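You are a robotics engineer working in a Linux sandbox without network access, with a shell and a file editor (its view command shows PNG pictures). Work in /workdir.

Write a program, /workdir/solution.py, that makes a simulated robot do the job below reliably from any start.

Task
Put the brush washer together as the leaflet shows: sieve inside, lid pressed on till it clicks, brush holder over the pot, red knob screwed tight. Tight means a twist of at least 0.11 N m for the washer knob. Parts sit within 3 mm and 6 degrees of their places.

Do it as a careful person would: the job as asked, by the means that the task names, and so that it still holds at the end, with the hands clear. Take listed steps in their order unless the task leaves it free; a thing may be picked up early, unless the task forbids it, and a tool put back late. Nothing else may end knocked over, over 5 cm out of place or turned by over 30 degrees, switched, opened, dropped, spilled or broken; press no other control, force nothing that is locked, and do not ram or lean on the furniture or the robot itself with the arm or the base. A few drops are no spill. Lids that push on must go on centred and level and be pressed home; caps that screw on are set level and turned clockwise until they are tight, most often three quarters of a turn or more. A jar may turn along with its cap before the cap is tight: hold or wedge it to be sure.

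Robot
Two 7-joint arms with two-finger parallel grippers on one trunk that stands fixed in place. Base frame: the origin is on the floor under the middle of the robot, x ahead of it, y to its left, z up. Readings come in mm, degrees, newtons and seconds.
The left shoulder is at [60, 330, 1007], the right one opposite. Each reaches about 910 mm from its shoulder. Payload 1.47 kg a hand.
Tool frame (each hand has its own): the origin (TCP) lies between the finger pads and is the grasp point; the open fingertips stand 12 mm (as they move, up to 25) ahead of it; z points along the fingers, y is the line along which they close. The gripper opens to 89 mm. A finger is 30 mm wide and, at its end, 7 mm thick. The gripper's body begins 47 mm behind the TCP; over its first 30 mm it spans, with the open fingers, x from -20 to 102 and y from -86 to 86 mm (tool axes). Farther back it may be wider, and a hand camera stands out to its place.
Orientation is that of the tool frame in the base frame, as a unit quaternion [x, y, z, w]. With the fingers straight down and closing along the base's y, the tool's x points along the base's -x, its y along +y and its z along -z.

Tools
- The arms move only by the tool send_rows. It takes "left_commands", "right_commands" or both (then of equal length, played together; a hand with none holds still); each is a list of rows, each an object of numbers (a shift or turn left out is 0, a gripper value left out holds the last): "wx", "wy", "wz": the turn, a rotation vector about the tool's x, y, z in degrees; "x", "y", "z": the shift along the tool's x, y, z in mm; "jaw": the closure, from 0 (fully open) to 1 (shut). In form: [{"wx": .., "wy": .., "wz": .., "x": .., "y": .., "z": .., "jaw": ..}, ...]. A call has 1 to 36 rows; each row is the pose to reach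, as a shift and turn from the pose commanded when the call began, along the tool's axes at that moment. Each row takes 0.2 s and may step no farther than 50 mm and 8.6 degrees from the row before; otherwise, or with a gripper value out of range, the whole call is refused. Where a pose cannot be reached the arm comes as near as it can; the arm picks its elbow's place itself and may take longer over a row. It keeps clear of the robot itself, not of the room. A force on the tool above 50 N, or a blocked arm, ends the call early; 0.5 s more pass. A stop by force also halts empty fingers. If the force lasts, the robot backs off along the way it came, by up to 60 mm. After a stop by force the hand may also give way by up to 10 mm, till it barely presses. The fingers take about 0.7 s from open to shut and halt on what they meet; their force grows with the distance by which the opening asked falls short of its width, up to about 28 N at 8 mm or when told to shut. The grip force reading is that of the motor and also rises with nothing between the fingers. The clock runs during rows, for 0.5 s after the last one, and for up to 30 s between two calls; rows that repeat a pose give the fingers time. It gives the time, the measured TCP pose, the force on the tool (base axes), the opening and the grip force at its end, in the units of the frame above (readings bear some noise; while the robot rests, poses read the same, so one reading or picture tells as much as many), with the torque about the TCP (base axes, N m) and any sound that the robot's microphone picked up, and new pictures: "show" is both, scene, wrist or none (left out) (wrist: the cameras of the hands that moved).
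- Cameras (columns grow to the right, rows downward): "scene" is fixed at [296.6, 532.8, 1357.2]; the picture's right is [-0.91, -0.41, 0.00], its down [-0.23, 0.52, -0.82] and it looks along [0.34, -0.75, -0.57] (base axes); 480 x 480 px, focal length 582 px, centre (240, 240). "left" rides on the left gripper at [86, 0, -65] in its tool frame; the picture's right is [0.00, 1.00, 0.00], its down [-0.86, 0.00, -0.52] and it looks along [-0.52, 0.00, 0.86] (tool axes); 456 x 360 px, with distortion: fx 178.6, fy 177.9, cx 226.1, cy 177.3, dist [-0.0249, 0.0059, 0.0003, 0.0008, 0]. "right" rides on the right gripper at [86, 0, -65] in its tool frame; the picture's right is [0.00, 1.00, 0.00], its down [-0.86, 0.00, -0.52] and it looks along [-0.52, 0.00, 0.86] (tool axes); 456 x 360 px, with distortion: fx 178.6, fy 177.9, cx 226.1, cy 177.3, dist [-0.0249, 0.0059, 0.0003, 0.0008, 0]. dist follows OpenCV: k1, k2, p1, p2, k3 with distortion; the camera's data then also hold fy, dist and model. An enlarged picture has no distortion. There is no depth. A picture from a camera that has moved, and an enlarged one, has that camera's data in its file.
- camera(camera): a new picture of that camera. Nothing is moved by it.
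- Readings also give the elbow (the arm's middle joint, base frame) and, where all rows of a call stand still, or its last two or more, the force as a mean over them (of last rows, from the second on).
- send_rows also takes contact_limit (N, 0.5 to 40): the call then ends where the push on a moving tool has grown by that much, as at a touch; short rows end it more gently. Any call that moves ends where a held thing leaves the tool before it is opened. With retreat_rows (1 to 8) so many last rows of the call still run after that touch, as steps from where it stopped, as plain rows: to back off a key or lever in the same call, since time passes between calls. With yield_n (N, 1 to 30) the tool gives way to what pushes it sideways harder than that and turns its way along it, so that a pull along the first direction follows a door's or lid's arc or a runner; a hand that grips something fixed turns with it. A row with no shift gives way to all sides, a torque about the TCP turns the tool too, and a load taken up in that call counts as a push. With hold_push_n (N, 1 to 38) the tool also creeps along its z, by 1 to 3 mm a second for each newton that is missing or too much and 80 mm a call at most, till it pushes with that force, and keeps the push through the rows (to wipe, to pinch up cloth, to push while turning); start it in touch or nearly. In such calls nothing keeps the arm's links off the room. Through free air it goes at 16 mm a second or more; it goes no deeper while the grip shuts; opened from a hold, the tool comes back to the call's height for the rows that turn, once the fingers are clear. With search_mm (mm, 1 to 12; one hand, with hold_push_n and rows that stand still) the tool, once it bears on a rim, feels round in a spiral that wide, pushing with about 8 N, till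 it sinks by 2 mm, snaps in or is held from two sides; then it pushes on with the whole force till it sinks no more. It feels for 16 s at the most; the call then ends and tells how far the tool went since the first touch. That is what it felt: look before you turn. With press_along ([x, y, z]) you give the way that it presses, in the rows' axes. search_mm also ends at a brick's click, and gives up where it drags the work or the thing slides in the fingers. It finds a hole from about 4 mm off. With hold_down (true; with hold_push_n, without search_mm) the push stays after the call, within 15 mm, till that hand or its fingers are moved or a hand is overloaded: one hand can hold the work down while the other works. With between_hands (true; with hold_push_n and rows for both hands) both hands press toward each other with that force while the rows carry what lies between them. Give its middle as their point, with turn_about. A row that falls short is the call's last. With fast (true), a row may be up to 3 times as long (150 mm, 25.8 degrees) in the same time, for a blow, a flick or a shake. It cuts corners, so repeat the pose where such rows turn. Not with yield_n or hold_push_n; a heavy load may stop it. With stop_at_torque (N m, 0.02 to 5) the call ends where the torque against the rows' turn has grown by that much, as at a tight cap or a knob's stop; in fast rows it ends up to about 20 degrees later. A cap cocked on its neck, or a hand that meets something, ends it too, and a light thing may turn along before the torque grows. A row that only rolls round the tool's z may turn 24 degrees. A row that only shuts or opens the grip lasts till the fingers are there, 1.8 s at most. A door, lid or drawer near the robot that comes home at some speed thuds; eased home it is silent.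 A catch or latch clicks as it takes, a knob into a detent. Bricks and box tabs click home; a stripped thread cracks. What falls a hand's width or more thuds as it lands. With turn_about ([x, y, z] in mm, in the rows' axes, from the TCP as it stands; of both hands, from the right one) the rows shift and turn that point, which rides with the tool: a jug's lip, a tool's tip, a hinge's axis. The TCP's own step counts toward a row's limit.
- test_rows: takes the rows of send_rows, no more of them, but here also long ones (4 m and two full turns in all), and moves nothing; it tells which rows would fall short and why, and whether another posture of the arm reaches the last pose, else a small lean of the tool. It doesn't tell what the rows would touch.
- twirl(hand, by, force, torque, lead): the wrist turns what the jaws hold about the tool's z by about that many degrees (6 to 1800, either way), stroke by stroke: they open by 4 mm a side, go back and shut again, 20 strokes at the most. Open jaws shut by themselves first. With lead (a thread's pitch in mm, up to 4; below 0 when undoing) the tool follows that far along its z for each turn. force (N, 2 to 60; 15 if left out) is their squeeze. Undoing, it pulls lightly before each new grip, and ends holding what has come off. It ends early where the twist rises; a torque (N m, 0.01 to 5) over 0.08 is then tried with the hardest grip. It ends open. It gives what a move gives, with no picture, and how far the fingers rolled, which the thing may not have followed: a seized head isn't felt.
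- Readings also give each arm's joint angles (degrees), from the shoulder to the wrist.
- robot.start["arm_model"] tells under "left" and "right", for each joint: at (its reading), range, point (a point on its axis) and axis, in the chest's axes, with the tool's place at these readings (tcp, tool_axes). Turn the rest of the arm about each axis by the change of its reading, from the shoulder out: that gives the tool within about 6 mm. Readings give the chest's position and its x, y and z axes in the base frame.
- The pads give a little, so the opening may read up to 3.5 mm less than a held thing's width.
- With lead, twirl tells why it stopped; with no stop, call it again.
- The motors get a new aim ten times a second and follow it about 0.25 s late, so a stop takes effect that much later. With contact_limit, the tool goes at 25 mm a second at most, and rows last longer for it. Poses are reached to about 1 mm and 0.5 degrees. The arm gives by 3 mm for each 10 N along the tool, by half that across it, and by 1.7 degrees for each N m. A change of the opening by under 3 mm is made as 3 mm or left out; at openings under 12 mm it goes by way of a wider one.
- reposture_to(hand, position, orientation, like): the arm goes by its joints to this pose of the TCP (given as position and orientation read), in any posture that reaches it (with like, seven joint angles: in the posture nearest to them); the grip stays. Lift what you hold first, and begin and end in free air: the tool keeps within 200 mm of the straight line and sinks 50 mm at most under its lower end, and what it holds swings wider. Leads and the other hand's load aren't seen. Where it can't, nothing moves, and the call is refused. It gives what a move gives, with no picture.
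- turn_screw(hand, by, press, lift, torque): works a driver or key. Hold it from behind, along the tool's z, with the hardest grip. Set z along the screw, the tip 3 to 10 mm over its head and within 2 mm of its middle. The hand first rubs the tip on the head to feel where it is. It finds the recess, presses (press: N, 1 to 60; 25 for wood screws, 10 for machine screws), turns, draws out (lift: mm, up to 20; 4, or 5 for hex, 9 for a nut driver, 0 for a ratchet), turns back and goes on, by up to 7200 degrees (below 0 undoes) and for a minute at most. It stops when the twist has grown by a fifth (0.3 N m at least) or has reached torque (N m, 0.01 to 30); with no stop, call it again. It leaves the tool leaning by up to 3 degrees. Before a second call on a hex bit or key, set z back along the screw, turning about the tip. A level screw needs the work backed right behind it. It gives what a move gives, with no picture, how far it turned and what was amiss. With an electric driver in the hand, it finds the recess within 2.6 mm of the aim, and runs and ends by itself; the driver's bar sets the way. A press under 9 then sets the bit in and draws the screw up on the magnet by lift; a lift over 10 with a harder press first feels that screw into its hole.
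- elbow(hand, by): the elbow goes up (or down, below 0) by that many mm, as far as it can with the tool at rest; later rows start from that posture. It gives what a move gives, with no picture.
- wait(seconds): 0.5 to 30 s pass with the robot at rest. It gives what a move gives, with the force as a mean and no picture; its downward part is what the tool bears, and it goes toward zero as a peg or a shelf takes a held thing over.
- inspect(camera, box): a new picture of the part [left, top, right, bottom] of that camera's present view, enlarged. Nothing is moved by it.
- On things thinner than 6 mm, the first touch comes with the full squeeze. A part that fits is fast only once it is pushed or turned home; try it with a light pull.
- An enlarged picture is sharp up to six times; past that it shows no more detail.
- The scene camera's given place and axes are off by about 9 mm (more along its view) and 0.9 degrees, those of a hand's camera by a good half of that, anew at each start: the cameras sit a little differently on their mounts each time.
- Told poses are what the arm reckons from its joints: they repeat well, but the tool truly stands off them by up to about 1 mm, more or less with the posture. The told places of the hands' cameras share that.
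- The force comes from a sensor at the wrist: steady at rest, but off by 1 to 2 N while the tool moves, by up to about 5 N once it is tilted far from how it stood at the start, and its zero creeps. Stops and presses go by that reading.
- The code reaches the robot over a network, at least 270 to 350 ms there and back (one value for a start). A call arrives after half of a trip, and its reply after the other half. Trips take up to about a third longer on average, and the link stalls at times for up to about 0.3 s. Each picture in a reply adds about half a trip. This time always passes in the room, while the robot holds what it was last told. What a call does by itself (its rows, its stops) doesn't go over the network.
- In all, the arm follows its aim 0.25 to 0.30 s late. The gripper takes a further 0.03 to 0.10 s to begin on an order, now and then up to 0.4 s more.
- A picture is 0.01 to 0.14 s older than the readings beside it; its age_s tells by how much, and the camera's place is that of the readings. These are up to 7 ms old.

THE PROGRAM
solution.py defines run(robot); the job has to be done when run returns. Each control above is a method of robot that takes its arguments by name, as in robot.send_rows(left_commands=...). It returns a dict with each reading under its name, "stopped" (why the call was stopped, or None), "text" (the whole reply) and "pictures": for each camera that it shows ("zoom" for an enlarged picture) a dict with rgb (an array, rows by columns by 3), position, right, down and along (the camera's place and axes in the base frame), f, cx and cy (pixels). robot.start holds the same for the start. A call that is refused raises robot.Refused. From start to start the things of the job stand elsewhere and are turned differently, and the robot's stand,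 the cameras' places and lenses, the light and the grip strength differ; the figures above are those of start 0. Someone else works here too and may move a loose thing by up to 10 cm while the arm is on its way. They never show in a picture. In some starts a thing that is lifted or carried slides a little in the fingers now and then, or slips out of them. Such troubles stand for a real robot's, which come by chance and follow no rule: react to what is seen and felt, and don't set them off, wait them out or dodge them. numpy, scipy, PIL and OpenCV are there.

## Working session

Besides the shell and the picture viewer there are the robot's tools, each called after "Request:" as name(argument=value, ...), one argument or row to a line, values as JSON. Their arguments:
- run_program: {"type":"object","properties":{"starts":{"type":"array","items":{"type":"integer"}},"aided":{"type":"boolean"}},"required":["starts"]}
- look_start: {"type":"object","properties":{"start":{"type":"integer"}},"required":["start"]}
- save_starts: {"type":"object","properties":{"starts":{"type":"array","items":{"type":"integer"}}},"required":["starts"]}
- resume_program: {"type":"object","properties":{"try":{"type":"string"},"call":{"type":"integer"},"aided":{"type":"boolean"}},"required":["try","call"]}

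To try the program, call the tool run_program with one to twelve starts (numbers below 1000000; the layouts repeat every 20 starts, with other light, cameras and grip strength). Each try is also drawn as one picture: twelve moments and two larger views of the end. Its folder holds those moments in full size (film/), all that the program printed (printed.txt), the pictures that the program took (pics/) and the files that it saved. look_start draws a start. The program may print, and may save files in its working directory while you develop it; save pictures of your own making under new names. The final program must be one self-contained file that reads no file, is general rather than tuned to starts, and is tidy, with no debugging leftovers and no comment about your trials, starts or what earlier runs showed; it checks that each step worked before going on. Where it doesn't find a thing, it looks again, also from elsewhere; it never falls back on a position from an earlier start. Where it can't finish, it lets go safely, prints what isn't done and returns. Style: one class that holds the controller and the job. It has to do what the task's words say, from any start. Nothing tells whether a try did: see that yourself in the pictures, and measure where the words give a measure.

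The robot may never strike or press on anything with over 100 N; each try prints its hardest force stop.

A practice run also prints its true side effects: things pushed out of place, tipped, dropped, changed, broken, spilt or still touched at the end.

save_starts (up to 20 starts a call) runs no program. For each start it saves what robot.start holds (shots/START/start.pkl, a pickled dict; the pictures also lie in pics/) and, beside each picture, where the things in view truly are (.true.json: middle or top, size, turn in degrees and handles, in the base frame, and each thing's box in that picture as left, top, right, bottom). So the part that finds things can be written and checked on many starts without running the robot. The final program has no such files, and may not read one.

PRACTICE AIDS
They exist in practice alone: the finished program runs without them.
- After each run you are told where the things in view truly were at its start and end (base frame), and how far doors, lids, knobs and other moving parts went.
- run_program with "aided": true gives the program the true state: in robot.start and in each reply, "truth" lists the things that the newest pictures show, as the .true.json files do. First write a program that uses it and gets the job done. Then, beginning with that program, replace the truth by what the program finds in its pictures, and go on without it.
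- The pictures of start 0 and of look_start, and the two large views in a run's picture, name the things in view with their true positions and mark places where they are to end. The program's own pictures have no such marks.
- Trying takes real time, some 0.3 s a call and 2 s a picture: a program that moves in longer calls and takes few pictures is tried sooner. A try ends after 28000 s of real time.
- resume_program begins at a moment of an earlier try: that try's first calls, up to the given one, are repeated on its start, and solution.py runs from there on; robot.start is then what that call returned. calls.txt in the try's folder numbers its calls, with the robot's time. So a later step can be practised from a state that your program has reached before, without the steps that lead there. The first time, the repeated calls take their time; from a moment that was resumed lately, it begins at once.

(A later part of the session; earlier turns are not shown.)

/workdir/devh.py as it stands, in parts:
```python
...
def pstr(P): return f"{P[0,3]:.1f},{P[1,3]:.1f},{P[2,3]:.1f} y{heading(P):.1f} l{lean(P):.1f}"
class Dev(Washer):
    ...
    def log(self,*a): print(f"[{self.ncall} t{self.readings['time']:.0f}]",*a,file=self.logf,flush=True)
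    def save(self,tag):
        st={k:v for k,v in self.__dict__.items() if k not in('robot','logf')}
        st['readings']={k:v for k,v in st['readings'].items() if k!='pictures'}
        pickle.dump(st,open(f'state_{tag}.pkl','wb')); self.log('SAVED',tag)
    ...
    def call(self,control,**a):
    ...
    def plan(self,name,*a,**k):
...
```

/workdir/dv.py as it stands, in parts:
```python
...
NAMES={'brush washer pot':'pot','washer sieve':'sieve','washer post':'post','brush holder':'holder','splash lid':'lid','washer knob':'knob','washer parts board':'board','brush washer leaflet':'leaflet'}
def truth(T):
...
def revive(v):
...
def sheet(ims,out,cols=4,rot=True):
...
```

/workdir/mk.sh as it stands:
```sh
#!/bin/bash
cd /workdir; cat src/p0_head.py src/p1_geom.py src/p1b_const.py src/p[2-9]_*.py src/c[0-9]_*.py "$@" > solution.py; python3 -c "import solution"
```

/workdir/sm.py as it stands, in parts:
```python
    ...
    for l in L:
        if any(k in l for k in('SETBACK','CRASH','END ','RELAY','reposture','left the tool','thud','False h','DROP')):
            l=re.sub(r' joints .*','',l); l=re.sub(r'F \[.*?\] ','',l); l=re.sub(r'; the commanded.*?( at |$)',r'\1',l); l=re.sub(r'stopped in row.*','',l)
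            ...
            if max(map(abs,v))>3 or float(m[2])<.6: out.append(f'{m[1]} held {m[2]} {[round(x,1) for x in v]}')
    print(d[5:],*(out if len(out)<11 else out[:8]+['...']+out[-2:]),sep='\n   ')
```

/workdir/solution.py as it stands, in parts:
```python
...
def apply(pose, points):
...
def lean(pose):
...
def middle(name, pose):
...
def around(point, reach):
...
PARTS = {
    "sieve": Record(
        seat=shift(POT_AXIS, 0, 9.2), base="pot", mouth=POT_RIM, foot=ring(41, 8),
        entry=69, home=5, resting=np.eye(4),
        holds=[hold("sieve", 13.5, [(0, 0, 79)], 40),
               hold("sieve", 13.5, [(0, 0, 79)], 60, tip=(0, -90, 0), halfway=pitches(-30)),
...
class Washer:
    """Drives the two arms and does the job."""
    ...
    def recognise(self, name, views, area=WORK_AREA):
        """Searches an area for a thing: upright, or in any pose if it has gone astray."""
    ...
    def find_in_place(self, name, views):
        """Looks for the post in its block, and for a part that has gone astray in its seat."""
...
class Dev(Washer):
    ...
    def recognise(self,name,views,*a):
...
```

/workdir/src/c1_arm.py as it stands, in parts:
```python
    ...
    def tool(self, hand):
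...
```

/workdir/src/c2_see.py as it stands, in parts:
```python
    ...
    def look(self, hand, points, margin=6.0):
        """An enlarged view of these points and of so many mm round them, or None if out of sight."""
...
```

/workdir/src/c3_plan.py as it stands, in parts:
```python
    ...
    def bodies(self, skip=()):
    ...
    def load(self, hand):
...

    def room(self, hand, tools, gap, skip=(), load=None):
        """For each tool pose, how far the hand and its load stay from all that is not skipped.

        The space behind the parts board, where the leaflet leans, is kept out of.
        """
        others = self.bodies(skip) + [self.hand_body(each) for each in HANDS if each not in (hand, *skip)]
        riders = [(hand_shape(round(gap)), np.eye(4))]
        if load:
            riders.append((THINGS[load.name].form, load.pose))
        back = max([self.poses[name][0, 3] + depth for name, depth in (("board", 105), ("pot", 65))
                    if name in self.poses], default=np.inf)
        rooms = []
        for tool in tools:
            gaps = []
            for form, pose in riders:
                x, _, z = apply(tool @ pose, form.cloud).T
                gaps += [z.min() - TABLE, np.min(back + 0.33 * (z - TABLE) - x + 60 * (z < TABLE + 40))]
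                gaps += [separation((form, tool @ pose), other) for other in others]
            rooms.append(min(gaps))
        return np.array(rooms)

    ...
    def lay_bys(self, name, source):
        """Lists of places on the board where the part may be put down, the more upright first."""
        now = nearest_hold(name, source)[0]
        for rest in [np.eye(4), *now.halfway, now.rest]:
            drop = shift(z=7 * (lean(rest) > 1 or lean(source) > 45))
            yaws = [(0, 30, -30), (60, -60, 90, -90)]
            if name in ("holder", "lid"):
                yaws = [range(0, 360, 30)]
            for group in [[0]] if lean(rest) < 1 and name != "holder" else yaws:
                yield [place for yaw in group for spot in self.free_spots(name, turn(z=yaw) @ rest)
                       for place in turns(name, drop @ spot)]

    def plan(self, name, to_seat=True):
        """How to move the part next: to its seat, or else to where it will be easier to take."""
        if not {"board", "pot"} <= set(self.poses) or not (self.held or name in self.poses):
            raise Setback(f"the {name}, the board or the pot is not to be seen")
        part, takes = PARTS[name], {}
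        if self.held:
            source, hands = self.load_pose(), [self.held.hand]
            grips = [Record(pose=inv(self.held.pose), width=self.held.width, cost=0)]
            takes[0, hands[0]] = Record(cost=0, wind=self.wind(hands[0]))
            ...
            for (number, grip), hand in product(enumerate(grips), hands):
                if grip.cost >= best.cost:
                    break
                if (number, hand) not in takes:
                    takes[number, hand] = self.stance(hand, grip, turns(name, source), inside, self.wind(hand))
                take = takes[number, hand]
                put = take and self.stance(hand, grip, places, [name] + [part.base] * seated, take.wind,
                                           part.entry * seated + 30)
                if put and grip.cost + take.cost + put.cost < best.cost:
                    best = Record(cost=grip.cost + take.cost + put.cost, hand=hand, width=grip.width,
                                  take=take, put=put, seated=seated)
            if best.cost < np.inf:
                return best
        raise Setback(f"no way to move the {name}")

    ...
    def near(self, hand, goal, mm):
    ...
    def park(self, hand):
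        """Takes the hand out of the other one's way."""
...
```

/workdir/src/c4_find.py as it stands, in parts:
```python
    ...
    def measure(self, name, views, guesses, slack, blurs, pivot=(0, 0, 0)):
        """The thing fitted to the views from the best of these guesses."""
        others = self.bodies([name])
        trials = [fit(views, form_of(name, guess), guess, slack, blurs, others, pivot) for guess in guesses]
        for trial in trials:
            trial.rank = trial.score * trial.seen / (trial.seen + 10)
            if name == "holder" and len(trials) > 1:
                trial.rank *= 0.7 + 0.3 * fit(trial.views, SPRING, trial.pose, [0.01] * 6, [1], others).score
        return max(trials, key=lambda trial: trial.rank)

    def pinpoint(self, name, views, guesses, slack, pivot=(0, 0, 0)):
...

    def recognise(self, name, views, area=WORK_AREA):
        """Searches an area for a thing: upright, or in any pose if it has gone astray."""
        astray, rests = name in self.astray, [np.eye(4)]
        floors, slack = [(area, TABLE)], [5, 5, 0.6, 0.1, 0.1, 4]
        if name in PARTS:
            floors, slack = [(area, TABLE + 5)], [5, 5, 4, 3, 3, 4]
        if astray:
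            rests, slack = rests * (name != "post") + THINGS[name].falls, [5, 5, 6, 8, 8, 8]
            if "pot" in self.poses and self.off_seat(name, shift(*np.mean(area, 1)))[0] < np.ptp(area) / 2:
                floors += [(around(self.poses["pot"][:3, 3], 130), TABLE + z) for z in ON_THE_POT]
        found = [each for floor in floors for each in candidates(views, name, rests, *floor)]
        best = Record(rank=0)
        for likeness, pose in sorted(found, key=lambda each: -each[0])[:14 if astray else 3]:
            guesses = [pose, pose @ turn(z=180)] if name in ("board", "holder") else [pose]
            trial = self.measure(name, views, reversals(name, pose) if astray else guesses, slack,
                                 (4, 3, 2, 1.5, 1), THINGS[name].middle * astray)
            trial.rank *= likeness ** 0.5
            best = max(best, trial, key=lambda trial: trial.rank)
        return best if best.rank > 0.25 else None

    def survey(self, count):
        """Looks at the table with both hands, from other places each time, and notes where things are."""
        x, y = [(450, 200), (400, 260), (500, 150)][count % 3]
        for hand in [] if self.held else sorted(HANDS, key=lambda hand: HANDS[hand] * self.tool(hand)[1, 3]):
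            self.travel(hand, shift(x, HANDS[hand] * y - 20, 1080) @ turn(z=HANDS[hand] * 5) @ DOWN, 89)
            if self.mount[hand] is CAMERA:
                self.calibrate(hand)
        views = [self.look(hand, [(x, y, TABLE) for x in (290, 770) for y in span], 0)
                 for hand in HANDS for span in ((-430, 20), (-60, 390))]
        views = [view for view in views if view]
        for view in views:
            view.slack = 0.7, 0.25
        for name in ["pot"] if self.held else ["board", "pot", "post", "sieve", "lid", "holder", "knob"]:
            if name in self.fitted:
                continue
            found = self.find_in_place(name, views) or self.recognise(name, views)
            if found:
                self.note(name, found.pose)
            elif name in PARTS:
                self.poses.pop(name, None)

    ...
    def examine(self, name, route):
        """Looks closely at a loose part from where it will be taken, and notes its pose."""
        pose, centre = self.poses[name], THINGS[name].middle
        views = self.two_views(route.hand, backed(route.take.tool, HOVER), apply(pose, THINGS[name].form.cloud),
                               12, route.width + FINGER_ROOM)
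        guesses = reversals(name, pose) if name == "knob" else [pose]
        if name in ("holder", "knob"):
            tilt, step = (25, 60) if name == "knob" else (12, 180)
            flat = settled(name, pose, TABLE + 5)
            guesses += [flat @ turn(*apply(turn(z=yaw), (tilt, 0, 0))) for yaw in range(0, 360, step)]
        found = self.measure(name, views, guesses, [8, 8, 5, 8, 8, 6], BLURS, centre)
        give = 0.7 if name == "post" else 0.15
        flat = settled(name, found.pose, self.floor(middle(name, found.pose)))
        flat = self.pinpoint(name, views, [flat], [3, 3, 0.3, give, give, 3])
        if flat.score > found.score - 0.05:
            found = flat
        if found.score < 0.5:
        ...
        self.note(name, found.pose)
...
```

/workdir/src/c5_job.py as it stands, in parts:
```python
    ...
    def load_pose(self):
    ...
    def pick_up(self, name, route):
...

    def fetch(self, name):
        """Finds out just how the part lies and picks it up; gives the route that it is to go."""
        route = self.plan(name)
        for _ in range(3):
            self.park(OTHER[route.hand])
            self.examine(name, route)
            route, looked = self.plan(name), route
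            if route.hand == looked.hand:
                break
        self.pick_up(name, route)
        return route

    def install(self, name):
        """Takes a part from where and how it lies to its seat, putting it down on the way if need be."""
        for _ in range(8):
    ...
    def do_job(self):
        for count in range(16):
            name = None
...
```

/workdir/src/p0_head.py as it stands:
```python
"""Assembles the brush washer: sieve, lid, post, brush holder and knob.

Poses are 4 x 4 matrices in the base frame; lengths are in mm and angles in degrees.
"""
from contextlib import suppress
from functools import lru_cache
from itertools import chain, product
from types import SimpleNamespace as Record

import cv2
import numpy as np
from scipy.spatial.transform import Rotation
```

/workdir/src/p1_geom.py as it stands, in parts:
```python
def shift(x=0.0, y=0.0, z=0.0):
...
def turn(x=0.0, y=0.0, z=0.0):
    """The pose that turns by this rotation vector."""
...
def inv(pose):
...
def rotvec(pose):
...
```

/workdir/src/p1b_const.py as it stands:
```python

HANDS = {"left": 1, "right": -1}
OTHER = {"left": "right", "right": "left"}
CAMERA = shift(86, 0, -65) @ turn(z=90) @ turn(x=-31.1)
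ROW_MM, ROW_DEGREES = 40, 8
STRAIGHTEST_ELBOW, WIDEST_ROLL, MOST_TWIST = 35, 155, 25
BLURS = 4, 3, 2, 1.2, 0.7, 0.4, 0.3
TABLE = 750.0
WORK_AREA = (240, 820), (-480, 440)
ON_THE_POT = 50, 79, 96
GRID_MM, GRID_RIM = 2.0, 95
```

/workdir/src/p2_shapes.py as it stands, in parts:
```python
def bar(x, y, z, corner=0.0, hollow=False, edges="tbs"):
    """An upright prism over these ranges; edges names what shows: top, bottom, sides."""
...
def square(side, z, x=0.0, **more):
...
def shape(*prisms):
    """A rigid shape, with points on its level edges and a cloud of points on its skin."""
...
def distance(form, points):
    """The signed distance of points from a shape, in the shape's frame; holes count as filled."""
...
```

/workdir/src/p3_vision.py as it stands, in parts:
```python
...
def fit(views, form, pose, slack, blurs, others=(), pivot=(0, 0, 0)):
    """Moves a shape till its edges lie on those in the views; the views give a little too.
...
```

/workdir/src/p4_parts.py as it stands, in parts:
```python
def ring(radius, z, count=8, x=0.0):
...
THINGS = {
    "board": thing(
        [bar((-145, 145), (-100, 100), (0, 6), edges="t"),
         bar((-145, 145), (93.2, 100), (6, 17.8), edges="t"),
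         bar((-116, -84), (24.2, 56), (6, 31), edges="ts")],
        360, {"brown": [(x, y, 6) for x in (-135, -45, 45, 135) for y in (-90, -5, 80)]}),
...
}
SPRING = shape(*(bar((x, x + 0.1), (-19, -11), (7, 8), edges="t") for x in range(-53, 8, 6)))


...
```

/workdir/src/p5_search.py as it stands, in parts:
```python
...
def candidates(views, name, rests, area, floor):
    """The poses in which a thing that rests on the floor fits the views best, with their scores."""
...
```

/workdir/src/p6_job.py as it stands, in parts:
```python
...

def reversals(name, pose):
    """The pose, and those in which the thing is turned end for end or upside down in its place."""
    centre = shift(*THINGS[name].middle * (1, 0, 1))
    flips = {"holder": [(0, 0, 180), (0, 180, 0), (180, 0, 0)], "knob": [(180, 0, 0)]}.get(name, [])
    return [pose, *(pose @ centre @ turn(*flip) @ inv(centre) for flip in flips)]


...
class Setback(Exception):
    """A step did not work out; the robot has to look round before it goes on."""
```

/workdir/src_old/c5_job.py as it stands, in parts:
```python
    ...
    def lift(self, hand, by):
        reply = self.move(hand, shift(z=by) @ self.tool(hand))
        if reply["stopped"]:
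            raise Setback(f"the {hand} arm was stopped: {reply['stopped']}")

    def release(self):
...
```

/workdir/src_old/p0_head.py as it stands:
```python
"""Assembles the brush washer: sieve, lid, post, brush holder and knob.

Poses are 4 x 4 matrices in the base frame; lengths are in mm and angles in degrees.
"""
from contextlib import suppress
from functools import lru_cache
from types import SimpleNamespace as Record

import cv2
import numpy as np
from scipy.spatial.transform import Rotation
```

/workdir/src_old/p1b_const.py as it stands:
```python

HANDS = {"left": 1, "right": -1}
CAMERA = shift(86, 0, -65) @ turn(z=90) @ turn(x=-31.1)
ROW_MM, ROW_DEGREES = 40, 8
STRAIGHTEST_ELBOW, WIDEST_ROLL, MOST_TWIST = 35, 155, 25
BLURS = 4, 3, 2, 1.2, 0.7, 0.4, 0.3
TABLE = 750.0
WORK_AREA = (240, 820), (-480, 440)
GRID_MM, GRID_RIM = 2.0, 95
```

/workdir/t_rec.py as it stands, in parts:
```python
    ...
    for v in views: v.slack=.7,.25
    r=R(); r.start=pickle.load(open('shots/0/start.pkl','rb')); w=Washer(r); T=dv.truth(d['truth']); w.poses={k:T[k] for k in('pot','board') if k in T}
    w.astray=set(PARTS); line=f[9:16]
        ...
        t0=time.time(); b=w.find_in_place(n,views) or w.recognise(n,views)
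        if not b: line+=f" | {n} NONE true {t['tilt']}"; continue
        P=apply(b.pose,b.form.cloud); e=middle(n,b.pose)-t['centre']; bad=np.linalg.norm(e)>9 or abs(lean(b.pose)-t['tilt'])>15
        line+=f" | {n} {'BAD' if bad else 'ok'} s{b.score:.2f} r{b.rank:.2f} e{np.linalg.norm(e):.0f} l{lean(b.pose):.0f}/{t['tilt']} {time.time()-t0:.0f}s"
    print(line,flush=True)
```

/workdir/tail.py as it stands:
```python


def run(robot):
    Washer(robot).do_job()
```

```bash
cd /workdir; ls runs/023_start13/rec* runs/023_start8/rec*; python3 - <<'E'
import pickle,dv
from dv import *
ims=[]
for f in ['runs/023_start13/rec095_post.pkl','runs/023_start8/rec098_post.pkl']:
    d=pickle.load(open(f,'rb'))
    print([(t['name'],t['centre'],t['tilt']) for t in d['truth'] if 'post' in t['name']])
    ims+=[np.clip(v.rgb.astype(np.float32),0,255).astype(np.uint8) for v in d['views']]
sheet(ims,'v/a.png',3)
E
```

```text
runs/023_start13/rec095_post.pkl
runs/023_start13/rec101_post.pkl
runs/023_start13/rec107_post.pkl
runs/023_start13/rec113_post.pkl
runs/023_start13/rec119_post.pkl
runs/023_start13/rec124_post.pkl
runs/023_start13/rec153_pot.pkl
runs/023_start13/rec174_post.pkl
runs/023_start13/rec179_post.pkl
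runs/023_start8/rec093_post.pkl
runs/023_start8/rec098_post.pkl
runs/023_start8/rec124_pot.pkl
runs/023_start8/rec137_pot.pkl
runs/023_start8/rec148_post.pkl
[('washer post', [634.0, -131.0, 759.0], 93)]
[('washer post', [428.0, -199.0, 756.0], 90)]
```

View /workdir/v/a.png

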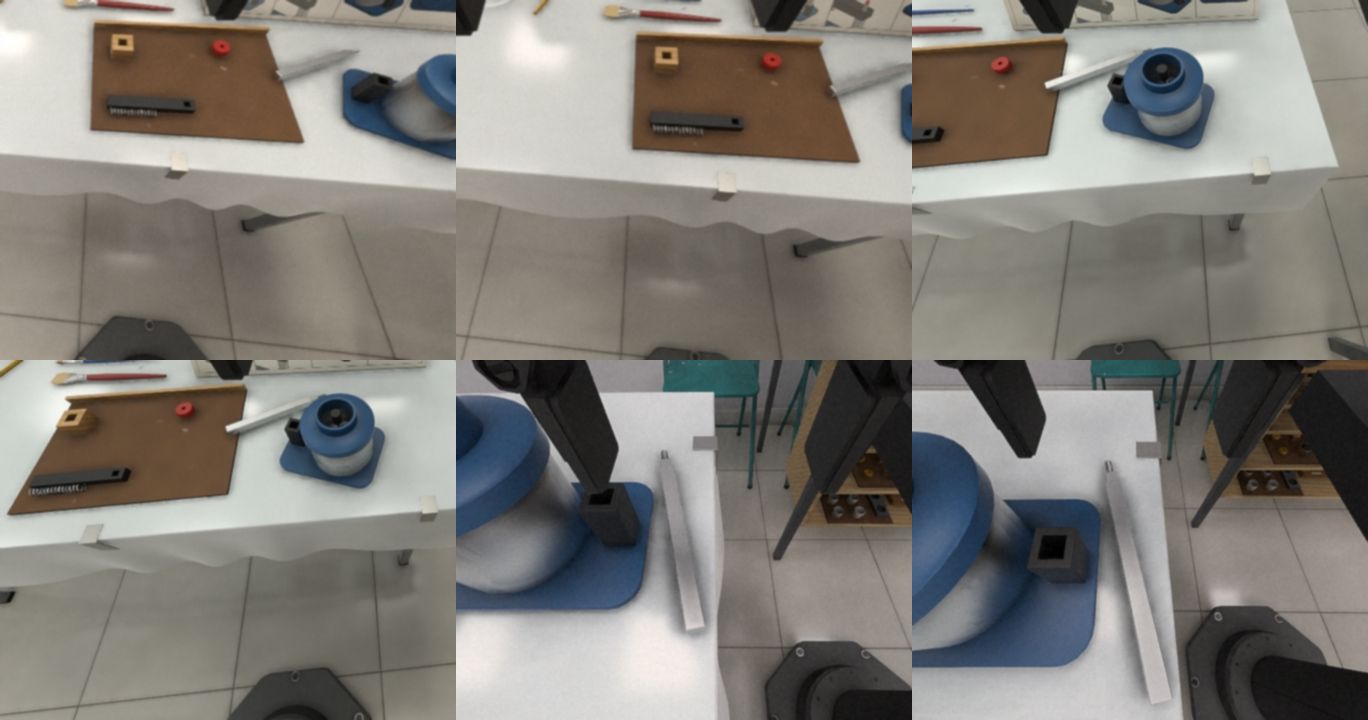

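```bash
cd /workdir; cat > t_rec2.py <<'E'
"""t_rec2.py names [glob] : offline recognition of fallen parts"""
import pickle,glob,sys,time
from solution import *
import dv
from dv import revive,NAMES
np.set_printoptions(precision=1,suppress=True,linewidth=170)
class R: pass
names=sys.argv[1].split(','); pat=sys.argv[2:] or ['runs/021_*/survey0.pkl','runs/02[3-9]_*/rec*.pkl']
V='-v' in pat
for f in [f for p in pat for f in sorted(glob.glob(p))]:
    d=pickle.load(open(f,'rb'))
    if d.get('name') and d['name'] not in names: continue
    views=[revive(v) for v in d['views']]; close=len(views)<3
    for v in views: v.slack=(.4,.08) if close else (.7,.25)
    r=R(); r.start=pickle.load(open('shots/0/start.pkl','rb')); w=Washer(r); T=dv.truth(d['truth'])
    w.poses={k:T[k] for k in('pot','board') if k in T} if 'name' not in d else dict(d['poses'])
    if 'board' not in w.poses: w.poses['board']=d['poses']['board']
    w.fitted=d.get('fitted',[]); w.astray=set(PARTS); line=f[5:].replace('.pkl','').replace('start','s')
    for t in d['truth']:
        n=NAMES.get(t['name'])
        if n not in names or t['centre'][2]<700 or n!=d.get('name',n): continue
        t0=time.time(); b=w.find_in_place(n,views) or w.recognise(n,views,*[around(np.array(t['centre']),150)]*close)
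        if not b: line+=f" | {n} NONE true {t['tilt']}"; continue
        P=apply(b.pose,b.form.cloud); e=middle(n,b.pose)-t['centre']; bad=np.linalg.norm(e)>9 or abs(lean(b.pose)-t['tilt'])>15
        line+=f" | {n} {'BAD' if bad else 'ok'} s{b.score:.2f} r{b.rank:.2f} e{np.linalg.norm(e):.0f} l{lean(b.pose):.0f}/{t['tilt']} {time.time()-t0:.0f}s"
        if bad: line+=f" at {middle(n,b.pose)} true {t['centre']}"
    print(line,flush=True)
E
./mk.sh tail.py; python3 t_rec2.py post 'runs/021_*/survey0.pkl' > /tmp/a & python3 t_rec2.py post 'runs/023_*/rec*.pkl'; wait; cat /tmp/a
```

```text
023_s13/rec095_post | post BAD s0.49 r0.35 e332 l94/93 9s at [732.1 186.1 759.4] true [634.0, -131.0, 759.0]
023_s13/rec101_post | post BAD s0.59 r0.43 e282 l78/93 9s at [727.5 134.6 771.8] true [634.0, -131.0, 759.0]
023_s13/rec107_post | post BAD s0.49 r0.36 e285 l82/93 9s at [740.1 133.3 756.2] true [634.0, -131.0, 759.0]
023_s13/rec113_post | post BAD s0.55 r0.40 e278 l85/93 9s at [719.4 133.3 774.5] true [634.0, -131.0, 759.0]
023_s13/rec119_post | post ok s0.55 r0.41 e3 l94/93 9s
023_s13/rec124_post | post ok s0.77 r0.54 e3 l95/93 4s
023_s13/rec174_post | post ok s0.69 r0.51 e4 l93/91 8s
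023_s13/rec179_post | post ok s0.87 r0.67 e1 l92/91 4s
023_s3/rec106_post | post ok s0.73 r0.63 e4 l90/90 8s
023_s3/rec111_post | post ok s0.72 r0.60 e1 l90/90 4s
023_s3/rec138_post | post ok s0.80 r0.70 e2 l90/90 8s
023_s3/rec143_post | post ok s0.86 r0.73 e2 l89/90 4s
023_s3/rec168_post | post ok s0.73 r0.63 e5 l90/90 8s
023_s3/rec173_post | post ok s0.91 r0.78 e1 l91/90 4s
023_s3/rec200_post | post ok s0.69 r0.59 e4 l90/90 8s
023_s3/rec205_post | post ok s0.93 r0.79 e1 l91/90 4s
023_s8/rec093_post | post ok s0.72 r0.55 e2 l88/90 8s
023_s8/rec098_post | post BAD s0.67 r0.46 e18 l96/90 4s at [ 426.1 -192.5  772.8] true [428.0, -199.0, 756.0]
023_s8/rec148_post | post ok s0.71 r0.58 e3 l90/90 2s
021_s11/survey0 | post ok s0.76 r0.60 e2 l94/95 9s
021_s12/survey0 | post BAD s0.63 r0.53 e11 l81/90 9s at [579.2   5.7 771.8] true [583.0, 6.0, 762.0]
021_s13/survey0 | post ok s0.67 r0.56 e5 l90/90 10s
021_s15/survey0 | post ok s0.74 r0.66 e0 l0/0 0s
021_s18/survey0 | post BAD s0.52 r0.35 e158 l90/85 9s at [ 652.1 -168.3  834.9] true [668.0, -24.0, 772.0]
021_s3/survey0 | post ok s0.80 r0.78 e0 l0/0 0s
021_s4/survey0 | post BAD s0.48 r0.34 e315 l87/97 8s at [778.1 134.3 765.2] true [613.0, -133.0, 784.0]
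021_s9/survey0 | post ok s0.73 r0.61 e2 l84/90 8s
```

```bash
cd /workdir; python3 - <<'E'
import re
def sub(f,a,b,n=1):
    s=open('src/'+f).read(); assert s.count(a)>=1,(f,a); open('src/'+f,'w').write(s.replace(a,b) if n==0 else s.replace(a,b,n))
# marks
sub('p4_parts.py','''SPRING = shape(*(bar((x, x + 0.1), (-19, -11), (7, 8), edges="t") for x in range(-53, 8, 6)))
''','''
# The small features that tell one end of a bar from the other, and their weight in a match.
MARKS = {
    "holder": (shape(*(bar((x, x + 0.1), (-19, -11), (7, 8), edges="t") for x in range(-53, 8, 6))), 0.3),
    "post": (shape(square(11.55, (0.3, 2), edges="b"), square(11.55, (138, 139.5), edges="t"),
                   *THINGS["post"].form.prisms[1:]), 0.6),
}
''')
sub('p6_job.py','''def reversals(name, pose):
    """The pose, and those in which the thing is turned end for end or upside down in its place."""
    centre = shift(*THINGS[name].middle * (1, 0, 1))
    flips = {"holder": [(0, 0, 180), (0, 180, 0), (180, 0, 0)], "knob": [(180, 0, 0)]}.get(name, [])
    return [pose, *(pose @ centre @ turn(*flip) @ inv(centre) for flip in flips)]
''','''def look_alikes(name, pose):
    """The pose, and those that are easily taken for it: end for end, upside down or slid along."""
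    centre = shift(*THINGS[name].middle * (1, 0, 1))
    flips = {"holder": [(0, 0, 180), (0, 180, 0), (180, 0, 0)], "knob": [(180, 0, 0)], "lid": [(180, 0, 0)],
             "post": [(180, 0, 0)]}.get(name, [])
    slides = sorted(range(-48, 49, 8), key=abs) if name == "post" else [0]
    return [pose @ shift(z=slide) @ centre @ turn(*flip) @ inv(centre)
            for slide in slides for flip in [(0, 0, 0), *flips]]
''')
sub('c4_find.py','''            if name == "holder" and len(trials) > 1:
                trial.rank *= 0.7 + 0.3 * fit(trial.views, SPRING, trial.pose, [0.01] * 6, [1], others).score
        return max(trials, key=lambda trial: trial.rank)
''','''            if name in MARKS and (len(trials) > 1 or name in self.astray):
                marks, weight = MARKS[name]
                found = fit(trial.views, marks, trial.pose, [0.01] * 6, [1], [*others, (trial.form, trial.pose)])
                trial.rank *= 1 - weight * (1 - found.score)
            if name in self.astray and name not in self.fitted:
                trial.rank *= 1 - min(self.misfit(name, trial.pose) / 40, 0.4)
        return max(trials, key=lambda trial: trial.rank)

    def misfit(self, name, pose):
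        """By how much a part would hang in the air on one side, or stick in other things."""
        points = apply(pose, THINGS[name].form.cloud)
        gaps = np.min([points[:, 2] - TABLE, *(distance(form, apply(inv(place), points))
                                               for form, place in self.bodies([name]))], axis=0)
        sides = (points - middle(name, pose)) @ ring(1, 0).T > -2
        return max(max(gaps[side].min() for side in sides.T) - 3, -gaps.min() - 4, 0)
''')
a=open('src/c4_find.py').read(); i=a.index('    def recognise'); j=a.index('    def survey')
a=a[:i]+'''    def recognise(self, name, views, area=WORK_AREA):
        """Searches an area for a thing: upright, or in any pose if it has gone astray."""
        astray, rests, floor, slack = name in self.astray, [np.eye(4)], TABLE, [5, 5, 0.6, 0.1, 0.1, 4]
        if name in PARTS:
            area = (area[0][0], min(area[0][1], self.back())), area[1]
            floor, slack = TABLE + 5, [5, 5, 4, 3, 3, 4]
        if astray:
            rests, slack = rests * (name != "post") + THINGS[name].falls, [5, 5, 4, 6, 6, 8]
        found = candidates(views, name, rests, area, floor)
        if astray and "pot" in self.poses and all(
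                low - 100 < at < high + 100 for at, (low, high) in zip(self.poses["pot"][:2, 3], area)):
            for height in ON_THE_POT:
                found += candidates(views, name, rests, around(self.poses["pot"][:3, 3], 110), TABLE + height)
        trials = []
        for likeness, pose in sorted(found, key=lambda each: -each[0])[:20 if astray else 3]:
            guesses = [pose, pose @ turn(z=180)] if name in ("board", "holder") else [pose]
            trials.append(self.measure(name, views, guesses, slack, (4, 3, 2, 1.5, 1), THINGS[name].middle * astray))
            trials[-1].rank *= likeness ** 0.5
        best = max(trials, key=lambda trial: trial.rank)
        if astray:
            rank = best.rank
            best = self.measure(name, views, look_alikes(name, best.pose), slack, (3, 2, 1.5, 1), THINGS[name].middle)
            best.rank0 = rank
        return best if best.rank > 0.2 else None

'''+a[j:]
open('src/c4_find.py','w').write(a)
sub('c4_find.py','''guesses = reversals(name, pose) if name == "knob" else [pose]''','''guesses = look_alikes(name, pose) if name == "knob" or name in self.astray else [pose]''')
sub('c3_plan.py','''    def room(self, hand, tools''','''    def back(self):
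        """Where the work space ends; the leaflet leans behind it."""
        return max([self.poses[name][0, 3] + depth for name, depth in (("board", 105), ("pot", 65))
                    if name in self.poses], default=WORK_AREA[0][1])

    def room(self, hand, tools''')
sub('c3_plan.py','''        """For each tool pose, how far the hand and its load stay from all that is not skipped.

        The space behind the parts board, where the leaflet leans, is kept out of.
        """''','''        """For each tool pose, how far the hand and its load stay from all that is not skipped."""''')
sub('c3_plan.py','''        back = max([self.poses[name][0, 3] + depth for name, depth in (("board", 105), ("pot", 65))
                    if name in self.poses], default=np.inf)
        rooms = []''','''        back, rooms = self.back(), []''')
E
./mk.sh tail.py; sed -i 's/r{b.rank:.2f} e/r{b.rank:.2f}\/{getattr(b,"rank0",0):.2f} e/; s/line+=f" | {n} {.BAD. if bad else .ok.} \(.*\)s"$/line+=f""" | {n} {"BAD" if bad else "ok"} \1s"""/' t_rec2.py; python3 t_rec2.py post 'runs/021_*/survey[01].pkl' > /tmp/a & python3 t_rec2.py post 'runs/023_*/rec*.pkl'; wait; cat /tmp/a
```

```text
023_s13/rec095_post | post NONE true 93
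023_s13/rec101_post | post BAD s0.58 r0.26/0.17 e17 l95/93 11s at [ 625.6 -121.6  770.7] true [634.0, -131.0, 759.0]
023_s13/rec107_post | post ok s0.58 r0.38/0.27 e5 l90/93 12s
023_s13/rec113_post | post NONE true 93
023_s13/rec119_post | post ok s0.60 r0.39/0.26 e5 l94/93 12s
023_s13/rec124_post | post ok s0.83 r0.65/0.33 e3 l94/93 6s
023_s13/rec174_post | post ok s0.59 r0.44/0.32 e4 l92/91 14s
023_s13/rec179_post | post ok s0.87 r0.76/0.61 e1 l92/91 9s
023_s3/rec106_post | post ok s0.73 r0.56/0.47 e5 l90/90 11s
023_s3/rec111_post | post ok s0.70 r0.52/0.47 e1 l90/90 6s
023_s3/rec138_post | post ok s0.81 r0.66/0.57 e2 l90/90 12s
023_s3/rec143_post | post ok s0.79 r0.66/0.64 e2 l90/90 6s
023_s3/rec168_post | post ok s0.73 r0.56/0.50 e5 l90/90 11s
023_s3/rec173_post | post ok s0.90 r0.75/0.70 e1 l91/90 5s
023_s3/rec200_post | post ok s0.71 r0.55/0.46 e4 l90/90 10s
023_s3/rec205_post | post ok s0.93 r0.83/0.75 e1 l91/90 5s
023_s8/rec093_post | post ok s0.73 r0.58/0.42 e1 l89/90 9s
023_s8/rec098_post | post ok s0.73 r0.52/0.29 e4 l88/90 5s
023_s8/rec148_post | post ok s0.71 r0.50/0.42 e3 l90/90 3s
021_s11/survey0 | post ok s0.76 r0.56/0.45 e2 l95/95 10s
021_s11/survey1 | post ok s0.77 r0.59/0.45 e1 l95/95 9s
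021_s12/survey0 | post ok s0.54 r0.34/0.31 e4 l90/90 11s
021_s12/survey1 | post BAD s0.61 r0.38/0.32 e9 l96/90 11s at [587.   -2.4 762.2] true [583.0, 6.0, 762.0]
021_s13/survey0 | post BAD s0.70 r0.52/0.40 e13 l88/90 11s at [624.5   5.2 761.6] true [619.0, -7.0, 762.0]
021_s13/survey1 | post ok s0.73 r0.54/0.28 e7 l84/90 12s
021_s15/survey0 | post ok s0.74 r0.22/0.00 e0 l0/0 0s
021_s15/survey1 | post ok s0.65 r0.20/0.00 e3 l0/0 0s
021_s18/survey0 | post BAD s0.63 r0.26/0.13 e129 l91/85 12s at [ 656.2 -135.5  835.8] true [668.0, -24.0, 772.0]
021_s18/survey1 | post NONE true 85
021_s3/survey0 | post ok s0.80 r0.58/0.00 e0 l0/0 0s
021_s3/survey1 | post ok s0.64 r0.39/0.00 e0 l0/0 0s
021_s4/survey0 | post ok s0.70 r0.30/0.20 e3 l97/97 13s
021_s4/survey1 | post ok s0.77 r0.36/0.16 e3 l97/97 13s
021_s9/survey0 | post ok s0.73 r0.55/0.47 e3 l84/90 10s
021_s9/survey1 | post ok s0.75 r0.55/0.42 e6 l85/90 10s
```

```bash
cd /workdir; python3 t_rec2.py sieve,holder 'runs/021_*/survey[01].pkl' > /tmp/a & python3 t_rec2.py lid,knob 'runs/021_*/survey[01].pkl'; wait; cat /tmp/a
```

```text
021_s11/survey0 | knob ok s0.93 r0.90/0.74 e2 l1/0 3s
021_s11/survey1 | knob ok s0.93 r0.90/0.73 e2 l1/0 3s
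021_s12/survey0 | knob BAD s0.79 r0.72/0.45 e5 l12/180 4s at [ 609.9 -109.9  752. ] true [610.0, -109.0, 757.0]
021_s12/survey1 | knob ok s0.71 r0.69/0.28 e2 l176/180 4s
021_s13/survey0 | lid ok s0.85 r0.85/0.65 e3 l2/1 7s | knob ok s0.84 r0.82/0.65 e3 l2/0 3s
021_s13/survey1 | lid ok s0.86 r0.85/0.65 e4 l2/1 7s | knob ok s0.81 r0.79/0.60 e3 l2/0 3s
021_s15/survey0 | lid ok s0.81 r0.80/0.66 e1 l0/0 8s | knob BAD s0.60 r0.56/0.36 e6 l20/0 3s at [711.5 157.2 768.5] true [714.0, 157.0, 763.0]
021_s15/survey1 | lid ok s0.83 r0.82/0.66 e2 l0/0 8s | knob ok s0.66 r0.64/0.43 e2 l5/0 4s
021_s18/survey0 | lid ok s0.87 r0.86/0.73 e0 l0/0 8s | knob ok s0.77 r0.75/0.59 e1 l2/0 4s
021_s18/survey1 | lid ok s0.87 r0.86/0.73 e1 l0/0 8s | knob ok s0.80 r0.79/0.60 e1 l3/0 4s
021_s3/survey0 | lid ok s0.92 r0.91/0.67 e2 l5/5 6s | knob ok s0.84 r0.82/0.62 e4 l180/180 3s
021_s3/survey1 | lid ok s0.92 r0.91/0.69 e3 l5/5 6s | knob ok s0.84 r0.82/0.64 e3 l180/180 3s
021_s4/survey0 | lid ok s0.72 r0.72/0.51 e2 l0/0 7s | knob BAD s0.87 r0.80/0.39 e358 l90/50 3s at [ 291.8 -376.2  764.4] true [590.0, -178.0, 768.0]
021_s4/survey1 | lid ok s0.74 r0.73/0.49 e2 l0/0 7s | knob ok s0.42 r0.41/0.25 e6 l53/50 3s
021_s9/survey0 | lid ok s0.89 r0.88/0.60 e2 l35/35 6s | knob BAD s0.78 r0.75/0.56 e4 l12/180 3s at [510.9 182.7 759.3] true [511.0, 184.0, 763.0]
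021_s9/survey1 | lid ok s0.82 r0.81/0.53 e2 l35/35 6s | knob ok s0.78 r0.76/0.55 e3 l177/180 3s
021_s11/survey0 | holder ok s0.95 r0.65/0.45 e2 l2/0 9s
021_s11/survey1 | holder BAD s0.95 r0.65/0.46 e12 l178/0 9s at [454.9  75.9 761.9] true [445.0, 82.0, 762.0]
021_s12/survey0 | sieve ok s0.73 r0.72/0.47 e1 l6/6 7s | holder ok s0.74 r0.51/0.38 e2 l168/170 9s
021_s12/survey1 | sieve ok s0.77 r0.76/0.47 e1 l6/6 7s | holder ok s0.81 r0.56/0.39 e1 l170/170 9s
021_s13/survey0 | sieve ok s0.54 r0.54/0.32 e3 l111/111 8s | holder BAD s0.86 r0.58/0.42 e12 l176/0 10s at [590.6 133.2 765.5] true [580.0, 137.0, 762.0]
021_s13/survey1 | sieve ok s0.60 r0.60/0.33 e4 l111/111 8s | holder ok s0.86 r0.58/0.40 e5 l3/0 10s
021_s15/survey0 | sieve ok s0.80 r0.79/0.48 e1 l5/5 8s | holder BAD s0.60 r0.41/0.29 e9 l173/167 10s at [ 582.8 -167.4  761. ] true [583.0, -166.0, 770.0]
021_s15/survey1 | sieve BAD s0.35 r0.32/0.18 e159 l41/5 7s at [ 570.6 -260.   890. ] true [641.0, -152.0, 797.0] | holder BAD s0.65 r0.43/0.30 e9 l173/167 9s at [ 583.  -166.2  760.9] true [583.0, -166.0, 770.0]
021_s18/survey0 | sieve ok s0.87 r0.86/0.73 e1 l1/0 7s | holder BAD s0.75 r0.51/0.36 e13 l176/1 9s at [540.1 -12.4 763. ] true [535.0, -24.0, 763.0]
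021_s18/survey1 | sieve ok s0.84 r0.83/0.69 e1 l1/0 6s | holder ok s0.75 r0.51/0.37 e3 l1/1 9s
021_s3/survey0 | sieve ok s0.82 r0.81/0.55 e2 l5/5 5s | holder BAD s0.90 r0.62/0.46 e12 l178/0 8s at [405.1 -39.7 760.9] true [411.0, -50.0, 762.0]
021_s3/survey1 | sieve ok s0.77 r0.75/0.49 e1 l5/5 5s | holder BAD s0.92 r0.63/0.48 e12 l179/0 7s at [405.2 -39.3 760.8] true [411.0, -50.0, 762.0]
021_s4/survey0 | sieve ok s0.67 r0.66/0.42 e2 l7/7 6s | holder BAD s0.64 r0.44/0.28 e12 l2/90 8s at [ 546.1 -194.1  754.1] true [550.0, -193.0, 765.0]
021_s4/survey1 | sieve ok s0.68 r0.67/0.41 e2 l7/7 6s | holder BAD s0.65 r0.44/0.29 e13 l7/90 8s at [ 544.8 -196.3  754. ] true [550.0, -193.0, 765.0]
021_s9/survey0 | sieve ok s0.77 r0.75/0.59 e1 l0/0 6s | holder ok s0.92 r0.62/0.45 e2 l2/0 7s
021_s9/survey1 | sieve ok s0.82 r0.80/0.59 e2 l0/0 5s | holder ok s0.86 r0.58/0.42 e2 l3/0 7s
```

```bash
cd /workdir; cat > ed.py <<'E'
def sub(f,a,b,n=1):
    import glob
    f=glob.glob('/workdir/src/'+f+'*')[0]; s=open(f).read(); assert s.count(a)>=1,(f,a); assert n==0 or s.count(a)==1,('many',a); open(f,'w').write(s.replace(a,b))
def method(f,name,text):
    """replaces a def (top-level or method) by text"""
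    import glob,re
    f=glob.glob('/workdir/src/'+f+'*')[0]; s=open(f).read()
    m=re.search(r'^( *)def '+name+r'\(.*?(?=^\1(def |class |# |@)|^[A-Z#]|\Z)',s,re.S|re.M); assert m,name
    tail=m[0][len(m[0].rstrip('\n')):]
    open(f,'w').write(s[:m.start()]+(text.strip('\n')+tail if text else '')+s[m.end():])
E
python3 - <<'E'
from ed import *
sub('p4','''    "post": (shape(square(11.55, (0.3, 2), edges="b"), square(11.55, (138, 139.5), edges="t"),
                   *THINGS["post"].form.prisms[1:]), 0.6),''','''    "post": (shape(square(11.55, (0.3, 139.5), edges="tb"), *THINGS["post"].form.prisms[1:]), 0.6),''')
sub('c4','''                found = fit(trial.views, marks, trial.pose, [0.01] * 6, [1], [*others, (trial.form, trial.pose)])
                trial.rank *= 1 - weight * (1 - found.score)''','''                trial.rank *= 1 - weight * (1 - fit(trial.views, marks, trial.pose, [0.01] * 6, [1], others).score)''')
sub('c4','''            area = (area[0][0], min(area[0][1], self.back())), area[1]
''','''            area = np.clip(area[0], *self.depth()), area[1]
''')
sub('c4','''            rank = best.rank
''','')
sub('c4','''            best.rank0 = rank
''','')
method('c3','back','''
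    def depth(self):
        """The work space's range of x: from the table's edge to where the leaflet leans."""
        backs = [self.poses[name][0, 3] + more for name, more in (("board", 105), ("pot", 65))
                 if name in self.poses]
        return (max(backs) - 260, max(backs)) if "board" in self.poses else WORK_AREA[0]
''')
sub('c3','back, rooms = self.back(), []','back, rooms = self.depth()[1], []')
sub('c4','''        views = [self.look(hand, [(x, y, TABLE) for x in (290, 770) for y in span], 0)
                 for hand in HANDS for span in ((-430, 20), (-60, 390))]''','''        spans = [(-440, -130), (-180, 130), (80, 400)] if self.poses else [(-430, 20), (-60, 390)]
        views = [self.look(hand, list(product(self.depth(), span, [TABLE])), 0) for hand in HANDS for span in spans]''')
sub('p1b','WORK_AREA = (240, 820), (-480, 440)','WORK_AREA = (280, 780), (-480, 440)')
# hands
sub('c3','def plan(self, name, to_seat=True):','def plan(self, name, to_seat=True, favoured=None):')
sub('c3','''                if put and grip.cost + take.cost + put.cost < best.cost:
                    best = Record(cost=grip.cost + take.cost + put.cost, hand=hand, width=grip.width,
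                                  take=take, put=put, seated=seated)''','''                cost = grip.cost + take.cost + put.cost + 25 * (favoured == OTHER[hand]) if put else np.inf
                if cost < best.cost:
                    best = Record(cost=cost, hand=hand, width=grip.width, take=take, put=put, seated=seated)''')
method('c5','fetch','''
    def fetch(self, name):
        """Finds out just how the part lies and picks it up; gives the route that it is to go."""
        route = self.plan(name)
        for _ in range(3):
            hand = route.hand
            self.park(OTHER[hand])
            self.examine(name, route)
            route = self.plan(name, favoured=hand)
            if route.hand == hand:
                self.pick_up(name, route)
                return route
        raise Setback(f"neither hand is right for the {name}")
''')
sub('c3','for rest in [np.eye(4), *now.halfway, now.rest]:','''others = [each.rest for each in PARTS[name].holds[1:] if self.held and each is not now]
        for rest in [np.eye(4), *now.halfway, now.rest, *others]:''')
sub('c1','''            if reply["stopped"]:
                break
        return reply''','''            if reply["stopped"] or not self.near(hand, poses[first:first + 21][-1], 8):
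                break
        return reply''')
E
cat > e8.py <<'E'
RESUME=None
WHICH={DROPS}
class Drop(Dev):
    def check_move(self,hand,reply):
        super().check_move(hand,reply)
    def follow(self,hand,poses,gap=None,**limits):
        L=self.load(hand)
        if L and self.todrop and L.name==self.todrop[0] and not limits and gap is None and np.linalg.norm((poses[-1]-self.tool(hand))[:2,3])>100:
            self.todrop.pop(0)
            k=int(self.rng.integers(1,len(poses)+1)); poses=poses[:k+2][:21]
            steps=[inv(self.tool(hand))@p for p in poses]
            rows=[dict(zip(("x","y","z","wx","wy","wz"),np.r_[s[:3,3],rotvec(s)].tolist())) for s in steps]
            for r in rows[max(len(rows)-3,0):]: r['jaw']=1-(L.width+14)/89
            self.call('send_rows',**{hand+'_commands':rows}); self.log('DROP',L.name,k,pstr(self.load_pose()))
            self.call('wait',seconds=0.5)
            r=super().follow(hand,[self.tool(hand)],gap=0); r['stopped']='left the tool'; return r
        return super().follow(hand,poses,gap,**limits)
def run(robot):
    w=Drop(robot); w.rng=np.random.default_rng(int(abs(robot.start['left_position'][0]*10+robot.start['right_position'][1]*10+robot.start['pictures']['left']['rgb'].sum()%1000)))
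    w.todrop=list(WHICH) if not RESUME else []
    try: w.do_job()
    except Exception: traceback.print_exc(); w.log('CRASH',traceback.format_exc())
    w.log('END',w.fitted,w.tight)
E
sed -i 's/^WHICH=.*/WHICH=["sieve","lid","post","holder","knob"]/' e8.py
sed -i "s/not in('robot','logf')/not in('robot','logf','rng')/" devh.py
sed -i 's/range(16)/range(24)/' src/c5_job.py
./mk.sh tail.py; python3 t_rec2.py holder 'runs/021_*/survey[01].pkl' > /tmp/a & python3 t_rec2.py post 'runs/023_start13/rec*.pkl' 'runs/023_start8/rec*.pkl'; wait; cat /tmp/a
```

```text
023_s13/rec095_post | post BAD s0.36 r0.20/0.00 e291 l94/93 9s at [482.5 117.3 763.6] true [634.0, -131.0, 759.0]
023_s13/rec101_post | post ok s0.50 r0.32/0.00 e4 l97/93 10s
023_s13/rec107_post | post ok s0.58 r0.38/0.00 e5 l90/93 10s
023_s13/rec113_post | post NONE true 93
023_s13/rec119_post | post ok s0.60 r0.39/0.00 e5 l94/93 9s
023_s13/rec124_post | post ok s0.83 r0.65/0.00 e3 l94/93 5s
023_s13/rec174_post | post ok s0.59 r0.45/0.00 e4 l92/91 9s
023_s13/rec179_post | post ok s0.87 r0.77/0.00 e2 l92/91 5s
023_s8/rec093_post | post BAD s0.60 r0.36/0.00 e12 l92/90 8s at [ 426.4 -197.1  768. ] true [428.0, -199.0, 756.0]
023_s8/rec098_post | post ok s0.73 r0.51/0.00 e4 l88/90 5s
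023_s8/rec148_post | post ok s0.69 r0.49/0.00 e3 l90/90 3s
021_s11/survey0 | holder ok s0.95 r0.75/0.00 e2 l2/0 8s
021_s11/survey1 | holder ok s0.94 r0.74/0.00 e1 l3/0 8s
021_s12/survey0 | holder ok s0.74 r0.56/0.00 e2 l168/170 8s
021_s12/survey1 | holder ok s0.81 r0.61/0.00 e1 l170/170 8s
021_s13/survey0 | holder ok s0.85 r0.63/0.00 e5 l4/0 8s
021_s13/survey1 | holder ok s0.85 r0.63/0.00 e6 l3/0 8s
021_s15/survey0 | holder BAD s0.61 r0.44/0.00 e13 l16/167 8s at [ 575.3 -158.4  762.5] true [583.0, -166.0, 770.0]
021_s15/survey1 | holder BAD s0.65 r0.45/0.00 e9 l173/167 7s at [ 583.  -166.1  760.9] true [583.0, -166.0, 770.0]
021_s18/survey0 | holder ok s0.71 r0.55/0.00 e1 l1/1 9s
021_s18/survey1 | holder ok s0.75 r0.60/0.00 e3 l1/1 9s
021_s3/survey0 | holder ok s0.89 r0.76/0.00 e1 l1/0 8s
021_s3/survey1 | holder ok s0.92 r0.77/0.00 e1 l1/0 7s
021_s4/survey0 | holder BAD s0.64 r0.44/0.00 e12 l2/90 7s at [ 546.1 -194.1  754.1] true [550.0, -193.0, 765.0]
021_s4/survey1 | holder BAD s0.65 r0.45/0.00 e13 l7/90 7s at [ 544.8 -196.3  754. ] true [550.0, -193.0, 765.0]
021_s9/survey0 | holder ok s0.91 r0.68/0.00 e2 l4/0 7s
021_s9/survey1 | holder ok s0.88 r0.65/0.00 e3 l2/0 7s
```

```bash
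cd /workdir; ./mk.sh devh.py e8.py; python3 - <<'E'
s=open('sm.py').read()
s=s.replace("'reposture',","").replace("out if len(out)<11 else out[:8]+['...']+out[-2:]","out if len(out)<26 else out[:22]+['...']+out[-3:]")
s=s.replace("        m=re.match(r'(\\[.*?\\]) held","""        m=re.match(r'(\\[.*?\\]) (recognise|pin) (\\w+) (f\\d+) score (\\S+).*? l(\\S+) .*ERR \\[(.*?)\\].*tilt (\\d+)',l)
        if m and (max(abs(float(x)) for x in m[7].split())>8 or abs(float(m[6])-int(m[8]))>15): out.append(f'{m[1]} {m[2]} {m[3]} {m[4]} s{m[5]} l{m[6]}/{m[8]} ERR {m[7]}')
        if 'NONE' in l: out.append(l)
        m=re.match(r'(\\[.*?\\]) held""")
open('sm.py','w').write(s)
E
```

```text
(no output)
```

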